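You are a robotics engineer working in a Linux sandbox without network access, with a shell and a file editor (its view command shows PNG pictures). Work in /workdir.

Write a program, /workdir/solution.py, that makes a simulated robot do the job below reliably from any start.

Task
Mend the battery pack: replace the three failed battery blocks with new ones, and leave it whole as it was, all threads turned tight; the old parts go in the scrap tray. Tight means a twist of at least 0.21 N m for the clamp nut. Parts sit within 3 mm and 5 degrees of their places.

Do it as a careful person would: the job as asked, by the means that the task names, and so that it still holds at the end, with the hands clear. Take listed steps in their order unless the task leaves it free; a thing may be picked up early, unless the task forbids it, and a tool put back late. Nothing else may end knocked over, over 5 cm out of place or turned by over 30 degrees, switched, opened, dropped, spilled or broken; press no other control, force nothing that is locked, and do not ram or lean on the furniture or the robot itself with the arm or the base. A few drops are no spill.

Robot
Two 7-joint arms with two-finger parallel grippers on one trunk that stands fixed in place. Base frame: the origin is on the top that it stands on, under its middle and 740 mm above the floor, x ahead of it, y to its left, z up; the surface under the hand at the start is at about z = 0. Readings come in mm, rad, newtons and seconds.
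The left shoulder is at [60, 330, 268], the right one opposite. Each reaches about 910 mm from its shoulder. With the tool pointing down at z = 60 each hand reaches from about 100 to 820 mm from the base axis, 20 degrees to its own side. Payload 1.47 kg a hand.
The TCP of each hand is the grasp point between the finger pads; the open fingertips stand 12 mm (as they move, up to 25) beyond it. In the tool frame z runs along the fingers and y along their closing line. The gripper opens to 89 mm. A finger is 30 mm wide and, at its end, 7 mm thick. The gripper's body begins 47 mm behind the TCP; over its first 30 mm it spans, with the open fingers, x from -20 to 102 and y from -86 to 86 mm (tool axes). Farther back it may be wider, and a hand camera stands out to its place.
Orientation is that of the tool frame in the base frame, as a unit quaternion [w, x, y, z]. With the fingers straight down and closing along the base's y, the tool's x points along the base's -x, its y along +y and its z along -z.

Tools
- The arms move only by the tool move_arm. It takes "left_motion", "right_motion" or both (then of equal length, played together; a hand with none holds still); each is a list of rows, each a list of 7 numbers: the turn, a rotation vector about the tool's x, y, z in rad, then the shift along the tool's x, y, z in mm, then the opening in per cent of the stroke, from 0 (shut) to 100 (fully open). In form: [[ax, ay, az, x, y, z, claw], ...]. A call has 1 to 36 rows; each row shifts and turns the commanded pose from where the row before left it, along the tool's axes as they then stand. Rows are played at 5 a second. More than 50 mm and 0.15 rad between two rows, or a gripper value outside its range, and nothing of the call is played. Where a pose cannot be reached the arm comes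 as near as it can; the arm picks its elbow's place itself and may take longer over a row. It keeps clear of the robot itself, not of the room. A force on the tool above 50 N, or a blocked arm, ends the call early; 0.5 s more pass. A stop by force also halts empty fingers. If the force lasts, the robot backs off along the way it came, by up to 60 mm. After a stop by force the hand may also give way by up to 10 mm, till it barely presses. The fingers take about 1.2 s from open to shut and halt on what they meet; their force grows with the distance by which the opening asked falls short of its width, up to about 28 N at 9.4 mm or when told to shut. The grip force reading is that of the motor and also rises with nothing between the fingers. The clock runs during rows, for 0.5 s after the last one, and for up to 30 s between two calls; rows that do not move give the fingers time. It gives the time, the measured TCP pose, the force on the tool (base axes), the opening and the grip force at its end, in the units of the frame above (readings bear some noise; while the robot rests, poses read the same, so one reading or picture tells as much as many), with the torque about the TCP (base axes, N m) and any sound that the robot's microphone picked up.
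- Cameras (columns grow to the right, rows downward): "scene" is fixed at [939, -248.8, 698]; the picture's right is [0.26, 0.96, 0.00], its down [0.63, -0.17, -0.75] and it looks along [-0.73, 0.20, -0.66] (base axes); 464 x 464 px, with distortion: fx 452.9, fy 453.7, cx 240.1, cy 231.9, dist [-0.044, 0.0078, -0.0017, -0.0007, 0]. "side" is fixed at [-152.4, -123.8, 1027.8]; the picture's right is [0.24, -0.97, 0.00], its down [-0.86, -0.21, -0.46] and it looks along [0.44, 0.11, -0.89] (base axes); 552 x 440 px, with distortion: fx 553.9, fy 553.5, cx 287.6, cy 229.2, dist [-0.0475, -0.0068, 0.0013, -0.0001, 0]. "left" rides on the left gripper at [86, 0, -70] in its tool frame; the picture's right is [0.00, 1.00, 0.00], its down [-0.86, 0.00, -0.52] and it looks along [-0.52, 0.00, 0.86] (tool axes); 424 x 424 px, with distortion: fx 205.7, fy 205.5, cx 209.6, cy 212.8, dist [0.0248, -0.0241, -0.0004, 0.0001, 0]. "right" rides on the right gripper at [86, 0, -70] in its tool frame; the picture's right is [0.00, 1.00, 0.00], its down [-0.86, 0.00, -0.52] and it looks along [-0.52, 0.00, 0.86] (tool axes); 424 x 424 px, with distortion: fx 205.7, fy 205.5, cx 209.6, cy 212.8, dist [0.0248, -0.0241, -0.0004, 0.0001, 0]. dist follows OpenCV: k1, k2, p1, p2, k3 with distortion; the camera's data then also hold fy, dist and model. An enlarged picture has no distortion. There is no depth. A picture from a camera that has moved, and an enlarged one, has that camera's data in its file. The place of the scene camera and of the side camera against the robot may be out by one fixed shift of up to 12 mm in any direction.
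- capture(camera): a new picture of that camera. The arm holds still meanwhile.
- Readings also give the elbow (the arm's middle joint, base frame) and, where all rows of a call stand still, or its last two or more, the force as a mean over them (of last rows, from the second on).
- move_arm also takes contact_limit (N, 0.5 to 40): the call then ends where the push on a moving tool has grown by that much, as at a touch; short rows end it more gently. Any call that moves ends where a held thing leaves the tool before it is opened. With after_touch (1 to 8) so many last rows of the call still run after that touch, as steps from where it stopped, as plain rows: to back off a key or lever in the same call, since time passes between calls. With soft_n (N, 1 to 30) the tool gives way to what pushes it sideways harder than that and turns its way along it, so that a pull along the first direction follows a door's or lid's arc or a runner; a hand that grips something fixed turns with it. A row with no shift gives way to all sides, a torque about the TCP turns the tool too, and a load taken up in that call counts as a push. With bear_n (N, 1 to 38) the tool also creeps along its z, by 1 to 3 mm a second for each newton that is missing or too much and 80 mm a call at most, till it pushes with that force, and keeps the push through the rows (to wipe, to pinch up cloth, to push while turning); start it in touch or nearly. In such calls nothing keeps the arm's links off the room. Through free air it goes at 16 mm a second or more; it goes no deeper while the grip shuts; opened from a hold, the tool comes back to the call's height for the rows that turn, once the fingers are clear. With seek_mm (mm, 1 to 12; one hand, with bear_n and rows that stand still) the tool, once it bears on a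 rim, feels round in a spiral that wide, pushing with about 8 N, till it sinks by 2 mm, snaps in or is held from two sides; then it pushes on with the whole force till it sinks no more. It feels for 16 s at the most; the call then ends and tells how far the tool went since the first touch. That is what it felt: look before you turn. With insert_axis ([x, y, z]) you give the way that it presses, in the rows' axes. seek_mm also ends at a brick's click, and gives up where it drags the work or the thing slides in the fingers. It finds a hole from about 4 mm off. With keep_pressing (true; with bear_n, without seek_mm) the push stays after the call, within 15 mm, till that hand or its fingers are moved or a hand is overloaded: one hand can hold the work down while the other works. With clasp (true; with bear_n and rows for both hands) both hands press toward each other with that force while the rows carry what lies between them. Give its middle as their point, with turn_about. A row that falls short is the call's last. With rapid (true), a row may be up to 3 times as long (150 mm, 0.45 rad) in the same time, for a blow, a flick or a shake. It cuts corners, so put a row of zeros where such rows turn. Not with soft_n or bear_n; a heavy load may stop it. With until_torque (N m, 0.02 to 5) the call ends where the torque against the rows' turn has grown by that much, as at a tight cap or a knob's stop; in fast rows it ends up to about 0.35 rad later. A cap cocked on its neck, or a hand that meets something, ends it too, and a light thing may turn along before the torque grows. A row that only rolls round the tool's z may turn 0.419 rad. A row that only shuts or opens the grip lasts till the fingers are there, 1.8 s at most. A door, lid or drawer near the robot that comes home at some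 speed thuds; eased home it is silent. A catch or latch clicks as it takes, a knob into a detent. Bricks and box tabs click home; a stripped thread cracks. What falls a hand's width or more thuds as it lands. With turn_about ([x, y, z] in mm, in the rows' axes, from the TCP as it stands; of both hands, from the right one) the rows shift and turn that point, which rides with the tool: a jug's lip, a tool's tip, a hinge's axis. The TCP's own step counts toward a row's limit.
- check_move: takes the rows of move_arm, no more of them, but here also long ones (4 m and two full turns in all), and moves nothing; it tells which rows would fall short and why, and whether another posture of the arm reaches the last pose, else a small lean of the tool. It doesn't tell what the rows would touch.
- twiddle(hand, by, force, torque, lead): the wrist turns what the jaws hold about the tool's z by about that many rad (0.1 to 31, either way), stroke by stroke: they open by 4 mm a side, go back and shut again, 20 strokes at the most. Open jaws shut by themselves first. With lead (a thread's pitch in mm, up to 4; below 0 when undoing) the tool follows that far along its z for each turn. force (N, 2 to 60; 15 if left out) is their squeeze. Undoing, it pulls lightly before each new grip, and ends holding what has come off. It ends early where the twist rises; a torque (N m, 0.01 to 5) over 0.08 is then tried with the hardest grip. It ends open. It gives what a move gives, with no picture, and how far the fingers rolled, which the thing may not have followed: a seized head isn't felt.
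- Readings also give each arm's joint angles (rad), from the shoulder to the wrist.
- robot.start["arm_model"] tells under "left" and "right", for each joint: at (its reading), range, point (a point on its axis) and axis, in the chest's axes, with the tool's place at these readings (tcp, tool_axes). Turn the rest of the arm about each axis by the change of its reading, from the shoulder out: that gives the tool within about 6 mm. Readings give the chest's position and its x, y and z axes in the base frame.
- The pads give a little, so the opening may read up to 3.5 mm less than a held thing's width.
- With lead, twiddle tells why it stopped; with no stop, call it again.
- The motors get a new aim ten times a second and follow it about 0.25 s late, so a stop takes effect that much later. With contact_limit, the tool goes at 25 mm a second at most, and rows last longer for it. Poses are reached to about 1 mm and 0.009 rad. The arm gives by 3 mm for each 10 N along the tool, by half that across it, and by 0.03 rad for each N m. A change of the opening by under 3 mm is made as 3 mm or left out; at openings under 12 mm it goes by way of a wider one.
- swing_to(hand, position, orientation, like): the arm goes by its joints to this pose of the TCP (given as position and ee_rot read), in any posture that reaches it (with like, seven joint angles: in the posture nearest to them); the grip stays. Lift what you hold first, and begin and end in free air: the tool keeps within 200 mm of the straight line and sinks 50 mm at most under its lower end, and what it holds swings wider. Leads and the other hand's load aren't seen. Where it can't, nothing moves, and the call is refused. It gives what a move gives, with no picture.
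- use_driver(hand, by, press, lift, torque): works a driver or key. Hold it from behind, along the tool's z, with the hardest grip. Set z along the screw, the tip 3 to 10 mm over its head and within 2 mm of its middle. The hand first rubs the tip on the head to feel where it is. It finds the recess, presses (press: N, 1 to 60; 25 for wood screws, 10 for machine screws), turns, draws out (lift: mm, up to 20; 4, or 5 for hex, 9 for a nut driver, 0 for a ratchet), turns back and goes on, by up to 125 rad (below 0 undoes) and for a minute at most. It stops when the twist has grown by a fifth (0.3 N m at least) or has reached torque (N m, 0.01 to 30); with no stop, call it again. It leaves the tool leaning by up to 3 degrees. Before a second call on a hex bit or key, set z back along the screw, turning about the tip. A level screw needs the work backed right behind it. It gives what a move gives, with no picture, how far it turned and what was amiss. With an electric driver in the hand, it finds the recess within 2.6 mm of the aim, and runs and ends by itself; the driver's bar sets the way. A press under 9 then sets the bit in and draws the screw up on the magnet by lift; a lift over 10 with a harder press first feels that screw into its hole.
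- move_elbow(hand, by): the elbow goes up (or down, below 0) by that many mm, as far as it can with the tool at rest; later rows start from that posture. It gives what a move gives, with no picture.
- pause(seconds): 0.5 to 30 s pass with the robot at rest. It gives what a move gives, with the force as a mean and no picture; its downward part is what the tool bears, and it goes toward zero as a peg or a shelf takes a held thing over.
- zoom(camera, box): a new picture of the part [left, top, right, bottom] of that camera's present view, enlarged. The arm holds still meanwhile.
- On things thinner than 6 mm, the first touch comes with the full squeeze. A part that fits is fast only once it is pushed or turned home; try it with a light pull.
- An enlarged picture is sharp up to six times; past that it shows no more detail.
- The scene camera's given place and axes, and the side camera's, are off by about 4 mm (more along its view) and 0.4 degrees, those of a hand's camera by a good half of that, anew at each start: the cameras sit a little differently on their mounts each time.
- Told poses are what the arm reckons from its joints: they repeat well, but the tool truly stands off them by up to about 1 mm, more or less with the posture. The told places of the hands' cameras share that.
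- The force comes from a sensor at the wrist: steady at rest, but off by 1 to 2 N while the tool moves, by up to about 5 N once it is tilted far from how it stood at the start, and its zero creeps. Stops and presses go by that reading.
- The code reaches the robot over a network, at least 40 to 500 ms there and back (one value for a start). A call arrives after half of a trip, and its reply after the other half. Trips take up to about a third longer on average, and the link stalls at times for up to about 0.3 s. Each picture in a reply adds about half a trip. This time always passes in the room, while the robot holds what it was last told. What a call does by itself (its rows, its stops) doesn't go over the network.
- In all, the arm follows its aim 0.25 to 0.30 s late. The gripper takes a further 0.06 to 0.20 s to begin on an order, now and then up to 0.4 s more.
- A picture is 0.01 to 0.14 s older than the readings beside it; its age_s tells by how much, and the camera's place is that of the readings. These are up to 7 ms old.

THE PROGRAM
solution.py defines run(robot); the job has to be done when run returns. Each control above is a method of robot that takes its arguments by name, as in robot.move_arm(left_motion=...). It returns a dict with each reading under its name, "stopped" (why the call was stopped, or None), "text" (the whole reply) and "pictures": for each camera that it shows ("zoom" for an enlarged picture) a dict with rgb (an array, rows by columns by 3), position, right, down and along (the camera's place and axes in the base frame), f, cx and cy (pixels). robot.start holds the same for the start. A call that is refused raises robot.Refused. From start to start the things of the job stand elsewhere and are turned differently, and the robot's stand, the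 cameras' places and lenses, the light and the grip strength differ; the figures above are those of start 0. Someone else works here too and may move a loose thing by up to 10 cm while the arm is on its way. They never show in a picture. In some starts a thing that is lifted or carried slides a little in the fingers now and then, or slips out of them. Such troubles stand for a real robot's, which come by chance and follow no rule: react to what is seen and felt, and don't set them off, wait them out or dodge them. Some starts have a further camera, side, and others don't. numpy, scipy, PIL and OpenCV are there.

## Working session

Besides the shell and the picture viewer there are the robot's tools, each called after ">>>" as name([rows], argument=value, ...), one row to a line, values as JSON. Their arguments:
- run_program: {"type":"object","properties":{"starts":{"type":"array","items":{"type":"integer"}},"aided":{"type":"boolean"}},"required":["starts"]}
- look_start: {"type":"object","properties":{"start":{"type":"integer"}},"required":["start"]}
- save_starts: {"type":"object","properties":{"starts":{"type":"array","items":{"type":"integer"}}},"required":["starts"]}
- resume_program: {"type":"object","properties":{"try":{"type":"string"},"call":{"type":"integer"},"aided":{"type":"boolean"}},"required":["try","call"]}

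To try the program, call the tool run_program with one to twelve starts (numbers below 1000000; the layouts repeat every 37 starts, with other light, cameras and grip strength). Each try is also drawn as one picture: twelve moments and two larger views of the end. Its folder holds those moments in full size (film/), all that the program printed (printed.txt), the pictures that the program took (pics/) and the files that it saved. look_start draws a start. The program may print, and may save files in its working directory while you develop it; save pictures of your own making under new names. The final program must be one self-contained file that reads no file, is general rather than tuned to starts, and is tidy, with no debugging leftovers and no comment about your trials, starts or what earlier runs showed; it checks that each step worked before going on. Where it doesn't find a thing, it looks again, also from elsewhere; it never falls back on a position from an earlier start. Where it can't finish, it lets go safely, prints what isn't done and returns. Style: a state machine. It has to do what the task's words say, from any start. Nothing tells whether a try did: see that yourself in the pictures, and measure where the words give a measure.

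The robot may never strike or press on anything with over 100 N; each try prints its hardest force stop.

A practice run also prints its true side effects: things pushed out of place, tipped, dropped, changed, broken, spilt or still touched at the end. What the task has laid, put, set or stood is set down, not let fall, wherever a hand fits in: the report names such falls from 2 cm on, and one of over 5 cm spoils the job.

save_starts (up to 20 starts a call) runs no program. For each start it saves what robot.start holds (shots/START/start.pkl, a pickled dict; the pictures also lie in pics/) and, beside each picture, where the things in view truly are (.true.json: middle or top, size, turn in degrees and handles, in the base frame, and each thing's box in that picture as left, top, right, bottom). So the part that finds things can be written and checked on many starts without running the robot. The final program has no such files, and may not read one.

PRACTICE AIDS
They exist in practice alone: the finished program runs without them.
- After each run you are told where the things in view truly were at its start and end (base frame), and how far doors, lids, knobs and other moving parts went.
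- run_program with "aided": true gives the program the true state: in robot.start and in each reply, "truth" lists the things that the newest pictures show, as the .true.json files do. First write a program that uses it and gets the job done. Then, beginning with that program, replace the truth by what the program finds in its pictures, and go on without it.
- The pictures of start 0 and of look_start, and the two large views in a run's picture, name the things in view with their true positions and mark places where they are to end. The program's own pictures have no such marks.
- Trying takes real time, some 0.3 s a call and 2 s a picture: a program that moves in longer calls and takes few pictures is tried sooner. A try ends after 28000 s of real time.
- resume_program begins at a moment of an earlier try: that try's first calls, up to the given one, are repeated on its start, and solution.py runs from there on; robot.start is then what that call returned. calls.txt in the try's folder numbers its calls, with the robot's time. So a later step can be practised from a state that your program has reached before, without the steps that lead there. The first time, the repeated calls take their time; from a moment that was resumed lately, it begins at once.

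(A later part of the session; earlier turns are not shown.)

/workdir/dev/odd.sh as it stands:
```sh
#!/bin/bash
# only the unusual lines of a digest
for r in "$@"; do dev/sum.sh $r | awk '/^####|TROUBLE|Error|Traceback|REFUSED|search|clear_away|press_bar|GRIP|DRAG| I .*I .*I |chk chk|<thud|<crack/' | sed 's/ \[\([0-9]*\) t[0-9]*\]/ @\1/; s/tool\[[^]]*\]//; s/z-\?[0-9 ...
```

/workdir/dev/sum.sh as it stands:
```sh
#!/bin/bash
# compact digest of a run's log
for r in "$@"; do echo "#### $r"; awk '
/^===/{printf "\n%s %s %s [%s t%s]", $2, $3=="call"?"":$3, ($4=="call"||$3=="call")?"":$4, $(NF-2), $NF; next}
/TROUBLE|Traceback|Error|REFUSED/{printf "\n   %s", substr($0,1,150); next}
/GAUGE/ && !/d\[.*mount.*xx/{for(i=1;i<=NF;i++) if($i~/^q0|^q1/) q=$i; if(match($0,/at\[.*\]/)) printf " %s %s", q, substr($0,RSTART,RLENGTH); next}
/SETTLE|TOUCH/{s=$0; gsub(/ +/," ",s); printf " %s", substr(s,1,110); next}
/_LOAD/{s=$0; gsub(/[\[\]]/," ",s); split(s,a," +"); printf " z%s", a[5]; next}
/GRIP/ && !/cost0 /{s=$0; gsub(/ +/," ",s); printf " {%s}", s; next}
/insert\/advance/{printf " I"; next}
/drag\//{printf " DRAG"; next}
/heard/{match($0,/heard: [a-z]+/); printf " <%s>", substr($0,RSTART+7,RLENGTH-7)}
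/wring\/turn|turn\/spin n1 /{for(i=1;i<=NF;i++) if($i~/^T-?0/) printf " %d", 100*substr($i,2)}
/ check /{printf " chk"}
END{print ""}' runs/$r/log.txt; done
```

>>> run_program(starts=[80,81,111,112,113,114,115,116,127,129,124,123], aided=true)

```text
start 80: the program ran to its end; ended at 1016 s after 553 calls; force stops 0; side effects: none; picture: runs/039_start80/film.png
truly, at the start (base frame, mm): battery block middle [206.0, 418.0, 33.0], turned 12.0 degrees; battery block middle [315.0, 53.0, 39.0], turned -90.0 degrees; battery block middle [375.0, 430.0, 33.0], turned -125.0 degrees; battery block middle [315.0, -31.0, 39.0], turned -90.0 degrees; battery block middle [315.0, -73.0, 39.0], turned -90.0 degrees; battery block middle [263.0, 273.0, 33.0], turned -154.0 degrees; clamp bar middle [315.0, -10.0, 80.0], turned -90.0 degrees; red bus bar middle [353.0, -10.0, 84.0], turned -90.0 degrees; black bus bar middle [277.0, -10.0, 84.0], turned -90.0 degrees; clamp nut middle [315.0, 130.0, 91.0], turned -90.0 degrees; clamp nut middle [315.0, -150.0, 91.0], turned -90.0 degrees; failed battery block middle [315.0, 95.0, 39.0], turned -90.0 degrees; failed battery block middle [315.0, 11.0, 39.0], turned -90.0 degrees; failed battery block middle [315.0, -115.0, 39.0], turned -90.0 degrees; scrap tray top [295.0, -340.0, 4.0], turned -90.0 degrees; leaflet middle [570.0, -138.0, 133.0], turned -92.0 degrees
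truly, at the end (base frame, mm): battery block middle [314.0, -114.0, 39.0], turned -90.0 degrees; battery block middle [315.0, 53.0, 39.0], turned -90.0 degrees; battery block middle [315.0, 95.0, 39.0], turned -90.0 degrees; battery block middle [315.0, -31.0, 39.0], turned -90.0 degrees; battery block middle [315.0, -73.0, 39.0], turned -90.0 degrees; battery block middle [315.0, 11.0, 39.0], turned -90.0 degrees; clamp bar middle [314.0, -10.0, 80.0], turned -90.0 degrees; red bus bar middle [353.0, -10.0, 84.0], turned -90.0 degrees; black bus bar middle [277.0, -10.0, 84.0], turned -90.0 degrees; clamp nut middle [315.0, 130.0, 91.0], turned -155.0 degrees; clamp nut middle [315.0, -150.0, 91.0], turned 100.0 degrees; failed battery block middle [350.0, -410.0, 37.0], turned -90.0 degrees; failed battery block middle [240.0, -270.0, 37.0], turned -90.0 degrees; failed battery block middle [386.0, -309.0, 37.0], turned 180.0 degrees; scrap tray top [295.0, -340.0, 4.0], turned -90.0 degrees; scrap tray middle [295.0, -340.0, 20.0], turned -90.0 degrees
The pack is mended.
clock 1016 calls 553

start 81: the program ran to its end; ended at 1281 s after 555 calls; force stops 0; side effects: none; picture: runs/039_start81/film.png
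truly, at the start (base frame, mm): battery block middle [300.0, 260.0, 33.0], turned -126.0 degrees; battery block middle [315.0, 103.0, 39.0], turned -90.0 degrees; battery block middle [411.0, 550.0, 33.0], turned -71.0 degrees; battery block middle [315.0, 19.0, 39.0], turned -90.0 degrees; battery block middle [315.0, -23.0, 39.0], turned -90.0 degrees; battery block middle [433.0, 233.0, 33.0], turned 163.0 degrees; clamp bar middle [315.0, 40.0, 80.0], turned -90.0 degrees; red bus bar middle [353.0, 40.0, 84.0], turned -90.0 degrees; black bus bar middle [277.0, 40.0, 84.0], turned -90.0 degrees; clamp nut middle [315.0, 180.0, 91.0], turned -90.0 degrees; clamp nut middle [315.0, -100.0, 91.0], turned -90.0 degrees; failed battery block middle [315.0, 145.0, 39.0], turned -90.0 degrees; failed battery block middle [315.0, 61.0, 39.0], turned -90.0 degrees; failed battery block middle [315.0, -65.0, 39.0], turned -90.0 degrees; scrap tray top [295.0, -290.0, 4.0], turned -90.0 degrees; leaflet middle [587.0, -44.0, 133.0], turned -91.0 degrees
truly, at the end (base frame, mm): battery block middle [314.0, 145.0, 39.0], turned -90.0 degrees; battery block middle [315.0, 103.0, 39.0], turned -90.0 degrees; battery block middle [315.0, -65.0, 39.0], turned -90.0 degrees; battery block middle [315.0, 19.0, 39.0], turned -90.0 degrees; battery block middle [315.0, -23.0, 39.0], turned -90.0 degrees; battery block middle [315.0, 61.0, 39.0], turned -90.0 degrees; clamp bar middle [314.0, 40.0, 80.0], turned -90.0 degrees; red bus bar middle [353.0, 40.0, 84.0], turned -90.0 degrees; black bus bar middle [277.0, 40.0, 84.0], turned -90.0 degrees; clamp nut middle [315.0, 180.0, 91.0], turned -155.0 degrees; clamp nut middle [315.0, -100.0, 91.0], turned 82.0 degrees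; failed battery block middle [351.0, -360.0, 37.0], turned -90.0 degrees; failed battery block middle [206.0, -255.0, 37.0], turned -180.0 degrees; failed battery block middle [386.0, -257.0, 37.0], turned 180.0 degrees; scrap tray top [295.0, -290.0, 4.0], turned -90.0 degrees; scrap tray middle [295.0, -290.0, 20.0], turned -90.0 degrees
The pack is mended.
clock 1281 calls 555

start 111: the program ran to its end; ended at 991 s after 544 calls; force stops 0; side effects: none; picture: runs/039_start111/film.png
truly, at the start (base frame, mm): battery block middle [201.0, 297.0, 33.0], turned -143.0 degrees; battery block middle [315.0, 53.0, 39.0], turned -90.0 degrees; battery block middle [116.0, 73.0, 33.0], turned 34.0 degrees; battery block middle [315.0, -31.0, 39.0], turned -90.0 degrees; battery block middle [315.0, -73.0, 39.0], turned -90.0 degrees; battery block middle [374.0, 286.0, 33.0], turned -106.0 degrees; clamp bar middle [315.0, -10.0, 80.0], turned -90.0 degrees; red bus bar middle [353.0, -10.0, 84.0], turned -90.0 degrees; black bus bar middle [277.0, -10.0, 84.0], turned -90.0 degrees; clamp nut middle [315.0, 130.0, 91.0], turned -90.0 degrees; clamp nut middle [315.0, -150.0, 91.0], turned -90.0 degrees; failed battery block middle [315.0, 95.0, 39.0], turned -90.0 degrees; failed battery block middle [315.0, 11.0, 39.0], turned -90.0 degrees; failed battery block middle [315.0, -115.0, 39.0], turned -90.0 degrees; scrap tray top [295.0, -340.0, 4.0], turned -90.0 degrees; leaflet middle [556.0, -5.0, 133.0], turned -88.0 degrees
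truly, at the end (base frame, mm): battery block middle [315.0, 12.0, 39.0], turned -90.0 degrees; battery block middle [315.0, 53.0, 39.0], turned -90.0 degrees; battery block middle [315.0, -114.0, 39.0], turned -90.0 degrees; battery block middle [315.0, -31.0, 39.0], turned -90.0 degrees; battery block middle [315.0, -73.0, 39.0], turned -90.0 degrees; battery block middle [315.0, 95.0, 39.0], turned -90.0 degrees; clamp bar middle [315.0, -11.0, 80.0], turned -90.0 degrees; red bus bar middle [353.0, -10.0, 84.0], turned -90.0 degrees; black bus bar middle [277.0, -10.0, 84.0], turned -90.0 degrees; clamp nut middle [315.0, 130.0, 91.0], turned -103.0 degrees; clamp nut middle [315.0, -150.0, 91.0], turned -52.0 degrees; failed battery block middle [350.0, -409.0, 37.0], turned -90.0 degrees; failed battery block middle [241.0, -268.0, 37.0], turned -90.0 degrees; failed battery block middle [387.0, -305.0, 37.0], turned 180.0 degrees; scrap tray top [295.0, -340.0, 4.0], turned -90.0 degrees; scrap tray middle [295.0, -340.0, 20.0], turned -90.0 degrees
The pack is mended.
clock 991 calls 544

start 112: the program ran to its end; ended at 1105 s after 540 calls; force stops 0; side effects: none; picture: runs/039_start112/film.png
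truly, at the start (base frame, mm): battery block middle [419.0, 282.0, 33.0], turned 151.0 degrees; battery block middle [365.0, 103.0, 39.0], turned -90.0 degrees; battery block middle [275.0, 282.0, 33.0], turned 175.0 degrees; battery block middle [365.0, 19.0, 39.0], turned -90.0 degrees; battery block middle [365.0, -23.0, 39.0], turned -90.0 degrees; battery block middle [326.0, 476.0, 33.0], turned 0.0 degrees; clamp bar middle [365.0, 40.0, 80.0], turned -90.0 degrees; red bus bar middle [403.0, 40.0, 84.0], turned -90.0 degrees; black bus bar middle [327.0, 40.0, 84.0], turned -90.0 degrees; clamp nut middle [365.0, 180.0, 91.0], turned -90.0 degrees; clamp nut middle [365.0, -100.0, 91.0], turned -90.0 degrees; failed battery block middle [365.0, 145.0, 39.0], turned -90.0 degrees; failed battery block middle [365.0, 61.0, 39.0], turned -90.0 degrees; failed battery block middle [365.0, -65.0, 39.0], turned -90.0 degrees; scrap tray top [345.0, -290.0, 4.0], turned -90.0 degrees; battery cradle middle [365.0, 40.0, 43.0], turned -90.0 degrees
truly, at the end (base frame, mm): battery block middle [365.0, 61.0, 39.0], turned -90.0 degrees; battery block middle [365.0, 103.0, 39.0], turned -90.0 degrees; battery block middle [365.0, 145.0, 39.0], turned -90.0 degrees; battery block middle [365.0, 19.0, 39.0], turned -90.0 degrees; battery block middle [365.0, -23.0, 39.0], turned -90.0 degrees; battery block middle [365.0, -65.0, 39.0], turned -90.0 degrees; clamp bar middle [365.0, 40.0, 80.0], turned -90.0 degrees; red bus bar middle [403.0, 40.0, 84.0], turned -90.0 degrees; black bus bar middle [327.0, 40.0, 84.0], turned -90.0 degrees; clamp nut middle [365.0, 180.0, 91.0], turned -18.0 degrees; clamp nut middle [365.0, -100.0, 91.0], turned 137.0 degrees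; failed battery block middle [400.0, -358.0, 37.0], turned -90.0 degrees; failed battery block middle [290.0, -219.0, 37.0], turned -90.0 degrees; failed battery block middle [434.0, -253.0, 37.0], turned 180.0 degrees; scrap tray top [345.0, -290.0, 4.0], turned -90.0 degrees; scrap tray middle [345.0, -290.0, 20.0], turned -90.0 degrees
The pack is mended.
clock 1105 calls 540

start 113: the program ran to its end; ended at 971 s after 526 calls; force stops 0; side effects: none; picture: runs/039_start113/film.png
truly, at the start (base frame, mm): battery block middle [480.0, 45.0, 33.0], turned -38.0 degrees; battery block middle [365.0, 3.0, 39.0], turned -90.0 degrees; battery block middle [430.0, 154.0, 33.0], turned -120.0 degrees; battery block middle [365.0, -81.0, 39.0], turned -90.0 degrees; battery block middle [365.0, -123.0, 39.0], turned -90.0 degrees; battery block middle [238.0, 227.0, 33.0], turned -69.0 degrees; clamp bar middle [365.0, -60.0, 80.0], turned -90.0 degrees; red bus bar middle [403.0, -60.0, 84.0], turned -90.0 degrees; black bus bar middle [327.0, -60.0, 84.0], turned -90.0 degrees; clamp nut middle [365.0, 80.0, 91.0], turned -90.0 degrees; clamp nut middle [365.0, -200.0, 91.0], turned -90.0 degrees; failed battery block middle [365.0, 45.0, 39.0], turned -90.0 degrees; failed battery block middle [365.0, -39.0, 39.0], turned -90.0 degrees; failed battery block middle [365.0, -165.0, 39.0], turned -90.0 degrees; scrap tray top [345.0, -390.0, 4.0], turned -90.0 degrees; scrap tray middle [345.0, -390.0, 20.0], turned -90.0 degrees
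truly, at the end (base frame, mm): battery block middle [365.0, -164.0, 39.0], turned -90.0 degrees; battery block middle [365.0, 3.0, 39.0], turned -90.0 degrees; battery block middle [365.0, -38.0, 39.0], turned -90.0 degrees; battery block middle [365.0, -81.0, 39.0], turned -90.0 degrees; battery block middle [365.0, -122.0, 39.0], turned -90.0 degrees; battery block middle [365.0, 45.0, 39.0], turned -90.0 degrees; clamp bar middle [364.0, -60.0, 80.0], turned -90.0 degrees; red bus bar middle [403.0, -60.0, 84.0], turned -90.0 degrees; black bus bar middle [327.0, -60.0, 84.0], turned -90.0 degrees; clamp nut middle [365.0, 80.0, 91.0], turned -29.0 degrees; clamp nut middle [364.0, -200.0, 91.0], turned 107.0 degrees; failed battery block middle [401.0, -460.0, 37.0], turned 90.0 degrees; failed battery block middle [255.0, -355.0, 37.0], turned -180.0 degrees; failed battery block middle [435.0, -353.0, 37.0], turned -180.0 degrees; scrap tray top [345.0, -390.0, 4.0], turned -90.0 degrees; scrap tray middle [345.0, -390.0, 20.0], turned -90.0 degrees
The pack is mended.
clock 971 calls 526

start 114: the program ran to its end; ended at 1055 s after 575 calls; force stops 0; side effects: none; picture: runs/039_start114/film.png
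truly, at the start (base frame, mm): battery block middle [489.0, 30.0, 33.0], turned -147.0 degrees; battery block middle [365.0, 53.0, 39.0], turned -90.0 degrees; battery block middle [456.0, 393.0, 33.0], turned -165.0 degrees; battery block middle [365.0, -31.0, 39.0], turned -90.0 degrees; battery block middle [365.0, -73.0, 39.0], turned -90.0 degrees; battery block middle [183.0, 342.0, 33.0], turned -129.0 degrees; clamp bar middle [365.0, -10.0, 80.0], turned -90.0 degrees; red bus bar middle [403.0, -10.0, 84.0], turned -90.0 degrees; black bus bar middle [327.0, -10.0, 84.0], turned -90.0 degrees; clamp nut middle [365.0, 130.0, 91.0], turned -90.0 degrees; clamp nut middle [365.0, -150.0, 91.0], turned -90.0 degrees; failed battery block middle [365.0, 95.0, 39.0], turned -90.0 degrees; failed battery block middle [365.0, 11.0, 39.0], turned -90.0 degrees; failed battery block middle [365.0, -115.0, 39.0], turned -90.0 degrees; scrap tray top [345.0, -340.0, 4.0], turned -90.0 degrees; scrap tray middle [345.0, -340.0, 20.0], turned -90.0 degrees
truly, at the end (base frame, mm): battery block middle [365.0, 95.0, 39.0], turned -90.0 degrees; battery block middle [365.0, 53.0, 39.0], turned -90.0 degrees; battery block middle [364.0, -114.0, 39.0], turned -90.0 degrees; battery block middle [365.0, -31.0, 39.0], turned -90.0 degrees; battery block middle [365.0, -73.0, 39.0], turned -90.0 degrees; battery block middle [365.0, 12.0, 39.0], turned -90.0 degrees; clamp bar middle [364.0, -10.0, 80.0], turned -90.0 degrees; red bus bar middle [403.0, -10.0, 84.0], turned -90.0 degrees; black bus bar middle [327.0, -10.0, 84.0], turned -90.0 degrees; clamp nut middle [365.0, 130.0, 91.0], turned -112.0 degrees; clamp nut middle [365.0, -150.0, 91.0], turned 136.0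 degrees; failed battery block middle [401.0, -411.0, 37.0], turned 90.0 degrees; failed battery block middle [256.0, -306.0, 37.0], turned -180.0 degrees; failed battery block middle [434.0, -305.0, 37.0], turned 180.0 degrees; scrap tray top [345.0, -340.0, 4.0], turned -90.0 degrees; scrap tray middle [345.0, -340.0, 20.0], turned -90.0 degrees
The pack is mended.
clock 1055 calls 575

start 115: the program ran to its end; ended at 1145 s after 555 calls; force stops 0; side effects: none; picture: runs/039_start115/film.png
truly, at the start (base frame, mm): battery block middle [376.0, 395.0, 33.0], turned 133.0 degrees; battery block middle [365.0, 3.0, 39.0], turned -90.0 degrees; battery block middle [246.0, 299.0, 33.0], turned -96.0 degrees; battery block middle [365.0, -81.0, 39.0], turned -90.0 degrees; battery block middle [365.0, -123.0, 39.0], turned -90.0 degrees; battery block middle [327.0, 202.0, 33.0], turned 150.0 degrees; clamp bar middle [365.0, -60.0, 80.0], turned -90.0 degrees; red bus bar middle [403.0, -60.0, 84.0], turned -90.0 degrees; black bus bar middle [327.0, -60.0, 84.0], turned -90.0 degrees; clamp nut middle [365.0, 80.0, 91.0], turned -90.0 degrees; clamp nut middle [365.0, -200.0, 91.0], turned -90.0 degrees; failed battery block middle [365.0, 45.0, 39.0], turned -90.0 degrees; failed battery block middle [365.0, -39.0, 39.0], turned -90.0 degrees; failed battery block middle [365.0, -165.0, 39.0], turned -90.0 degrees; scrap tray top [345.0, -390.0, 4.0], turned -90.0 degrees; battery cradle middle [365.0, -60.0, 43.0], turned -90.0 degrees
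truly, at the end (base frame, mm): battery block middle [364.0, -165.0, 39.0], turned -90.0 degrees; battery block middle [365.0, 3.0, 39.0], turned -90.0 degrees; battery block middle [365.0, -39.0, 39.0], turned -90.0 degrees; battery block middle [365.0, -81.0, 39.0], turned -90.0 degrees; battery block middle [365.0, -123.0, 39.0], turned -90.0 degrees; battery block middle [365.0, 44.0, 39.0], turned -90.0 degrees; clamp bar middle [364.0, -59.0, 80.0], turned -90.0 degrees; red bus bar middle [403.0, -60.0, 84.0], turned -90.0 degrees; black bus bar middle [327.0, -60.0, 84.0], turned -90.0 degrees; clamp nut middle [365.0, 80.0, 91.0], turned -58.0 degrees; clamp nut middle [365.0, -200.0, 91.0], turned 87.0 degrees; failed battery block middle [400.0, -459.0, 37.0], turned -90.0 degrees; failed battery block middle [256.0, -354.0, 37.0], turned -180.0 degrees; failed battery block middle [435.0, -357.0, 37.0], turned -180.0 degrees; scrap tray top [345.0, -390.0, 4.0], turned -90.0 degrees; scrap tray middle [345.0, -390.0, 20.0], turned -90.0 degrees
The pack is mended.
clock 1144 calls 555

start 116: the program ran to its end; ended at 1215 s after 587 calls; force stops 0; side effects: none; picture: runs/039_start116/film.png
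truly, at the start (base frame, mm): battery block middle [438.0, 322.0, 33.0], turned -31.0 degrees; battery block middle [315.0, 103.0, 39.0], turned -90.0 degrees; battery block middle [344.0, 234.0, 33.0], turned 85.0 degrees; battery block middle [315.0, 19.0, 39.0], turned -90.0 degrees; battery block middle [315.0, -23.0, 39.0], turned -90.0 degrees; battery block middle [76.0, 107.0, 33.0], turned -121.0 degrees; clamp bar middle [315.0, 40.0, 80.0], turned -90.0 degrees; red bus bar middle [353.0, 40.0, 84.0], turned -90.0 degrees; black bus bar middle [277.0, 40.0, 84.0], turned -90.0 degrees; clamp nut middle [315.0, 180.0, 91.0], turned -90.0 degrees; clamp nut middle [315.0, -100.0, 91.0], turned -90.0 degrees; failed battery block middle [315.0, 145.0, 39.0], turned -90.0 degrees; failed battery block middle [315.0, 61.0, 39.0], turned -90.0 degrees; failed battery block middle [315.0, -65.0, 39.0], turned -90.0 degrees; scrap tray top [295.0, -290.0, 4.0], turned -90.0 degrees; battery cradle middle [315.0, 40.0, 43.0], turned -90.0 degrees
truly, at the end (base frame, mm): battery block middle [315.0, -65.0, 39.0], turned -90.0 degrees; battery block middle [315.0, 103.0, 39.0], turned -90.0 degrees; battery block middle [315.0, 145.0, 39.0], turned -90.0 degrees; battery block middle [315.0, 19.0, 39.0], turned -90.0 degrees; battery block middle [315.0, -23.0, 39.0], turned -90.0 degrees; battery block middle [315.0, 61.0, 39.0], turned -90.0 degrees; clamp bar middle [314.0, 40.0, 80.0], turned -90.0 degrees; red bus bar middle [353.0, 40.0, 84.0], turned -90.0 degrees; black bus bar middle [277.0, 40.0, 84.0], turned -90.0 degrees; clamp nut middle [315.0, 180.0, 91.0], turned 149.0 degrees; clamp nut middle [315.0, -100.0, 91.0], turned 25.0 degrees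; failed battery block middle [350.0, -361.0, 37.0], turned -90.0 degrees; failed battery block middle [206.0, -255.0, 37.0], turned 180.0 degrees; failed battery block middle [386.0, -257.0, 37.0], turned 180.0 degrees; scrap tray top [295.0, -290.0, 4.0], turned -90.0 degrees; scrap tray middle [295.0, -290.0, 20.0], turned -90.0 degrees
The pack is mended.
clock 1215 calls 587

start 127: the program ran to its end; ended at 986 s after 581 calls; force stops 0; side effects: none; picture: runs/039_start127/film.png
truly, at the start (base frame, mm): battery block middle [200.0, 12.0, 33.0], turned -85.0 degrees; battery block middle [365.0, 103.0, 39.0], turned -90.0 degrees; battery block middle [335.0, 298.0, 33.0], turned -133.0 degrees; battery block middle [365.0, 19.0, 39.0], turned -90.0 degrees; battery block middle [365.0, -23.0, 39.0], turned -90.0 degrees; battery block middle [383.0, 503.0, 33.0], turned -168.0 degrees; clamp bar middle [365.0, 40.0, 80.0], turned -90.0 degrees; red bus bar middle [403.0, 40.0, 84.0], turned -90.0 degrees; black bus bar middle [327.0, 40.0, 84.0], turned -90.0 degrees; clamp nut middle [365.0, 180.0, 91.0], turned -90.0 degrees; clamp nut middle [365.0, -100.0, 91.0], turned -90.0 degrees; failed battery block middle [365.0, 145.0, 39.0], turned -90.0 degrees; failed battery block middle [365.0, 61.0, 39.0], turned -90.0 degrees; failed battery block middle [365.0, -65.0, 39.0], turned -90.0 degrees; scrap tray top [345.0, -290.0, 4.0], turned -90.0 degrees; battery cradle middle [365.0, 40.0, 43.0], turned -90.0 degrees
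truly, at the end (base frame, mm): battery block middle [364.0, -64.0, 39.0], turned -90.0 degrees; battery block middle [365.0, 103.0, 39.0], turned -90.0 degrees; battery block middle [365.0, 145.0, 39.0], turned -90.0 degrees; battery block middle [365.0, 19.0, 39.0], turned -90.0 degrees; battery block middle [365.0, -23.0, 39.0], turned -90.0 degrees; battery block middle [366.0, 62.0, 39.0], turned -90.0 degrees; clamp bar middle [364.0, 40.0, 80.0], turned -90.0 degrees; red bus bar middle [403.0, 40.0, 84.0], turned -90.0 degrees; black bus bar middle [327.0, 40.0, 84.0], turned -90.0 degrees; clamp nut middle [365.0, 180.0, 91.0], turned 69.0 degrees; clamp nut middle [365.0, -100.0, 91.0], turned 4.0 degrees; failed battery block middle [257.0, -324.0, 37.0], turned 180.0 degrees; failed battery block middle [290.0, -219.0, 37.0], turned -90.0 degrees; failed battery block middle [434.0, -257.0, 37.0], turned 180.0 degrees; scrap tray top [345.0, -290.0, 4.0], turned -90.0 degrees; scrap tray middle [345.0, -290.0, 20.0], turned -90.0 degrees
FIT_BAR: the clamp bar slipped out of the fingers
The pack is mended.
clock 986 calls 581

start 129: the program ran to its end; ended at 1298 s after 668 calls; force stops 0; side effects: none; picture: runs/039_start129/film.png
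truly, at the start (base frame, mm): battery block middle [255.0, 217.0, 33.0], turned 130.0 degrees; battery block middle [315.0, -47.0, 39.0], turned -90.0 degrees; battery block middle [367.0, 154.0, 33.0], turned -145.0 degrees; battery block middle [315.0, -131.0, 39.0], turned -90.0 degrees; battery block middle [315.0, -173.0, 39.0], turned -90.0 degrees; battery block middle [478.0, 292.0, 33.0], turned 130.0 degrees; clamp bar middle [315.0, -110.0, 80.0], turned -90.0 degrees; red bus bar middle [353.0, -110.0, 84.0], turned -90.0 degrees; black bus bar middle [277.0, -110.0, 84.0], turned -90.0 degrees; clamp nut middle [315.0, 30.0, 91.0], turned -90.0 degrees; clamp nut middle [315.0, -250.0, 91.0], turned -90.0 degrees; failed battery block middle [315.0, -5.0, 39.0], turned -90.0 degrees; failed battery block middle [315.0, -89.0, 39.0], turned -90.0 degrees; failed battery block middle [315.0, -215.0, 39.0], turned -90.0 degrees; scrap tray top [295.0, -440.0, 4.0], turned -90.0 degrees; leaflet middle [542.0, -197.0, 133.0], turned -94.0 degrees
truly, at the end (base frame, mm): battery block middle [315.0, -5.0, 39.0], turned -90.0 degrees; battery block middle [315.0, -47.0, 39.0], turned -90.0 degrees; battery block middle [315.0, -89.0, 39.0], turned -90.0 degrees; battery block middle [315.0, -131.0, 39.0], turned -90.0 degrees; battery block middle [315.0, -173.0, 39.0], turned -90.0 degrees; battery block middle [315.0, -215.0, 39.0], turned -90.0 degrees; clamp bar middle [315.0, -109.0, 80.0], turned -90.0 degrees; red bus bar middle [353.0, -110.0, 84.0], turned -90.0 degrees; black bus bar middle [277.0, -110.0, 84.0], turned -90.0 degrees; clamp nut middle [315.0, 30.0, 91.0], turned -39.0 degrees; clamp nut middle [315.0, -250.0, 91.0], turned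 71.0 degrees; failed battery block middle [350.0, -511.0, 37.0], turned -90.0 degrees; failed battery block middle [206.0, -407.0, 37.0], turned 180.0 degrees; failed battery block middle [386.0, -409.0, 37.0], turned -180.0 degrees; scrap tray top [295.0, -440.0, 4.0], turned -90.0 degrees; scrap tray middle [295.0, -440.0, 20.0], turned -90.0 degrees
FIT_BLOCK: the new block slipped out of the fingers
FIT_BAR: the black bus bar slipped out of the fingers
FIT_BAR: the black bus bar slipped out of the fingers
The pack is mended.
clock 1298 calls 668

start 124: the program ran to its end; ended at 1018 s after 530 calls; force stops 0; side effects: none; picture: runs/039_start124/film.png
truly, at the start (base frame, mm): battery block middle [221.0, 169.0, 33.0], turned 5.0 degrees; battery block middle [365.0, 3.0, 39.0], turned -90.0 degrees; battery block middle [329.0, 225.0, 33.0], turned 164.0 degrees; battery block middle [365.0, -81.0, 39.0], turned -90.0 degrees; battery block middle [365.0, -123.0, 39.0], turned -90.0 degrees; battery block middle [412.0, 318.0, 33.0], turned 16.0 degrees; clamp bar middle [365.0, -60.0, 80.0], turned -90.0 degrees; red bus bar middle [403.0, -60.0, 84.0], turned -90.0 degrees; black bus bar middle [327.0, -60.0, 84.0], turned -90.0 degrees; clamp nut middle [365.0, 80.0, 91.0], turned -90.0 degrees; clamp nut middle [365.0, -200.0, 91.0], turned -90.0 degrees; failed battery block middle [365.0, 45.0, 39.0], turned -90.0 degrees; failed battery block middle [365.0, -39.0, 39.0], turned -90.0 degrees; failed battery block middle [365.0, -165.0, 39.0], turned -90.0 degrees; scrap tray top [345.0, -390.0, 4.0], turned -90.0 degrees; leaflet middle [584.0, -3.0, 133.0], turned -79.0 degrees
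truly, at the end (base frame, mm): battery block middle [365.0, -39.0, 39.0], turned -90.0 degrees; battery block middle [365.0, 3.0, 39.0], turned -90.0 degrees; battery block middle [364.0, 46.0, 39.0], turned -90.0 degrees; battery block middle [365.0, -81.0, 39.0], turned -90.0 degrees; battery block middle [365.0, -123.0, 39.0], turned -90.0 degrees; battery block middle [364.0, -164.0, 39.0], turned -90.0 degrees; clamp bar middle [364.0, -59.0, 80.0], turned -90.0 degrees; red bus bar middle [403.0, -60.0, 84.0], turned -90.0 degrees; black bus bar middle [327.0, -60.0, 84.0], turned -90.0 degrees; clamp nut middle [365.0, 80.0, 91.0], turned -9.0 degrees; clamp nut middle [365.0, -200.0, 91.0], turned 45.0 degrees; failed battery block middle [400.0, -459.0, 37.0], turned -90.0 degrees; failed battery block middle [254.0, -355.0, 37.0], turned 180.0 degrees; failed battery block middle [434.0, -357.0, 37.0], turned 180.0 degrees; scrap tray top [345.0, -390.0, 4.0], turned -90.0 degrees; scrap tray middle [345.0, -390.0, 20.0], turned -90.0 degrees
The pack is mended.
clock 1018 calls 530

start 123: the program ran to its end; ended at 1327 s after 803 calls; force stops 0; side effects: none; picture: runs/039_start123/film.png
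truly, at the start (base frame, mm): battery block middle [195.0, 310.0, 33.0], turned -27.0 degrees; battery block middle [315.0, 103.0, 39.0], turned -90.0 degrees; battery block middle [86.0, 124.0, 33.0], turned -156.0 degrees; battery block middle [315.0, 19.0, 39.0], turned -90.0 degrees; battery block middle [315.0, -23.0, 39.0], turned -90.0 degrees; battery block middle [380.0, 272.0, 33.0], turned -78.0 degrees; clamp bar middle [315.0, 40.0, 80.0], turned -90.0 degrees; red bus bar middle [353.0, 40.0, 84.0], turned -90.0 degrees; black bus bar middle [277.0, 40.0, 84.0], turned -90.0 degrees; clamp nut middle [315.0, 180.0, 91.0], turned -90.0 degrees; clamp nut middle [315.0, -100.0, 91.0], turned -90.0 degrees; failed battery block middle [315.0, 145.0, 39.0], turned -90.0 degrees; failed battery block middle [315.0, 61.0, 39.0], turned -90.0 degrees; failed battery block middle [315.0, -65.0, 39.0], turned -90.0 degrees; scrap tray top [295.0, -290.0, 4.0], turned -90.0 degrees; scrap tray middle [295.0, -290.0, 20.0], turned -90.0 degrees
truly, at the end (base frame, mm): battery block middle [314.0, 145.0, 39.0], turned -90.0 degrees; battery block middle [315.0, 103.0, 39.0], turned -90.0 degrees; battery block middle [315.0, -65.0, 39.0], turned -90.0 degrees; battery block middle [315.0, 19.0, 39.0], turned -90.0 degrees; battery block middle [315.0, -23.0, 39.0], turned -90.0 degrees; battery block middle [315.0, 61.0, 39.0], turned -90.0 degrees; clamp bar middle [314.0, 40.0, 80.0], turned -90.0 degrees; red bus bar middle [353.0, 40.0, 84.0], turned 90.0 degrees; black bus bar middle [277.0, 40.0, 84.0], turned -90.0 degrees; clamp nut middle [315.0, 180.0, 91.0], turned 167.0 degrees; clamp nut middle [315.0, -100.0, 91.0], turned 103.0 degrees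; failed battery block middle [350.0, -361.0, 37.0], turned -90.0 degrees; failed battery block middle [207.0, -256.0, 37.0], turned 180.0 degrees; failed battery block middle [386.0, -257.0, 37.0], turned 180.0 degrees; scrap tray top [295.0, -290.0, 4.0], turned -90.0 degrees; scrap tray middle [295.0, -290.0, 20.0], turned -90.0 degrees
FIT_BLOCK: the new block slipped out of the fingers
FIT_BAR: the red bus bar slipped out of the fingers
FIT_BAR: the red bus bar slipped out of the fingers
The pack is mended.
clock 1327 calls 803
```

```bash
cd /workdir; dev/odd.sh $(cd runs; ls -d 039_*)
```

```text
#### 039_start111
#### 039_start112
#### 039_start113
#### 039_start114
fit_block new block @252 chk chk { GRIP left new block table cost17 width25.2 open45.2 steps0  lean15 wind135}
search new block @269  SETTLE new block table [410.24 371.65 0. -29.82] tilt 1 err[ 0.78 1.08 -0.37] dyaw0.2 tilt0
#### 039_start115
#### 039_start116
fit_block new block @259 { GRIP right new block table cost21 width25.2 open45.2 steps0  lean15 wind113}
search new block @275  SETTLE new block table [ 535.77 -411.56 0. -149.71] tilt 2 err[ 0.43 -0.71 -0.27] dyaw0.3 tilt0
#### 039_start123
   !!! TROUBLE fit_block the new block slipped out of the fingers
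search new block @283  SETTLE new block table [385.56 260.16 0. 6.1 ] tilt 0 err[ 0.43 -0.59 -0.2 ] dyaw0.1 tilt0
fit_block new block @324 chk chk chk { GRIP left new block table cost17 width25.2 open45.2 steps0  lean15 wind249}
search new block @342  SETTLE new block table [239.96 259.48 0. -0.19] tilt 1 err[ 0.78 -0.22 -0.59] dyaw-0.2 tilt0
   !!! TROUBLE fit_bar the red bus bar slipped out of the fingers
search red bus @397  SETTLE red bus bar astray [426.38 5.66 8.53 92.13] tilt 76 err[0.76 0.47 3.49] dyaw1.1 tilt90
fit_bar red bus @423 { GRIP right red bus bar astray cost18 width24.0 open44.0 steps0.5  lean14 wind312}
   !!! TROUBLE fit_bar the red bus bar slipped out of the fingers
search red bus @436  SETTLE red bus bar astray [423.28 5.78 7.98 93.17] tilt 78 err[ 0.29 -0.73 2.85] dyaw1.2 tilt90
fit_bar red bus @461 { GRIP right red bus bar astray cost33 width12.0 open23.0 steps0.5  lean0 wind305}
search red bus @469  SETTLE red bus bar astray [464.37 74.41 9.04 91.36] tilt 76 err[ 0.71 -0.98 3.84] dyaw-0.6 tilt90
fit_bar red bus @494 DRAG DRAG
search red bus @500  SETTLE red bus bar astray [443. 31.6 7.98 91.59] tilt 78 err[ 1. -0.46 2.08] dyaw1.6 tilt90
fit_bar red bus @524 { GRIP right red bus bar astray cost18 width24.0 open35.0 steps0.5  lean0 wind314}
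search red bus @539  SETTLE red bus bar table [ 450.12 -437.63 0. 0.19] tilt 0 err[ 0.15 -0.62 0.13] dyaw0.2 tilt0
#### 039_start124
#### 039_start127
fit_bar black bus @308 I I I <snap>
   !!! TROUBLE fit_bar the clamp bar slipped out of the fingers
search clamp bar @353  SETTLE clamp bar table [488.91 91.51 0. 89.96] tilt 1 err[-0.16 1.65 0.15] dyaw-0.0 tilt0
#### 039_start129
   !!! TROUBLE fit_block the new block slipped out of the fingers
search new block @296  SETTLE new block table [ 265.42 217.7 0. -149.25] tilt 0 err[ 0.51 -0.29 -0.53] dyaw-0.3 tilt0
fit_bar red bus @341 I I I I <snap>
   !!! TROUBLE fit_bar the black bus bar slipped out of the fingers
search black bus @386  SETTLE black bus bar table [579.76 225.44 0. 90.13] tilt 2 err[ 0.27 -0.55 -0.39] dyaw0.1 tilt0
fit_bar black bus @410 <thud>
   !!! TROUBLE fit_bar the black bus bar slipped out of the fingers
search black bus @424  SETTLE black bus bar table [579.7 226.53 0. 90.24] tilt 2 err[ 0.21 -0.43 -0.65] dyaw0.2 tilt0
#### 039_start80
#### 039_start81
fit_bar black bus @312 I I I <snap>
```

```bash
cd /workdir && wc -l src/*.py && cat build.py && cat dev/ed.py
```

```text
  114 src/a_geom.py
  245 src/b_models.py
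  296 src/c_vision.py
  291 src/d_arm.py
  199 src/e_bench.py
  365 src/f_hands.py
  445 src/g_job.py
 1955 total
import sys,glob,argparse
ap=argparse.ArgumentParser(); ap.add_argument('--dev',action='store_true'); ap.add_argument('--resume'); ap.add_argument('--stop',default=''); ap.add_argument('--extra'); a=ap.parse_args()
s=''.join(open(f).read() for f in sorted(glob.glob('/workdir/src/*.py')))
if a.dev:
    call=int(a.resume.split('_')[-1][:-4]) if a.resume else 0
    s+=f"\nRESUME={('/workdir/'+a.resume) if a.resume else None!r}; CALL0={call}; STOP={a.stop.split(',') if a.stop else None!r}\n"+open('/workdir/dev/harness.py').read()
    if a.extra: s+='\n'+open(a.extra).read()
compile(s,'solution.py','exec'); open('/workdir/solution.py','w').write(s); print(len(s.splitlines()),'lines')
def sub(f,a,b,n=1):
    s=open(f).read(); assert s.count(a)>=1,(f,a); assert n!=1 or s.count(a)==1,(f,a,s.count(a)); open(f,'w').write(s.replace(a,b))
def cut(f,a,b,new):
    s=open(f).read(); i=s.index(a); j=s.index(b,i+1) if b else len(s); open(f,'w').write(s[:i]+new+s[j:])
A='src/a_geom.py'; B='src/b_models.py'; C='src/c_vision.py'; D='src/d_arm.py'; E='src/e_bench.py'; F='src/f_hands.py'; G='src/g_job.py'; H='dev/harness.py'
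```

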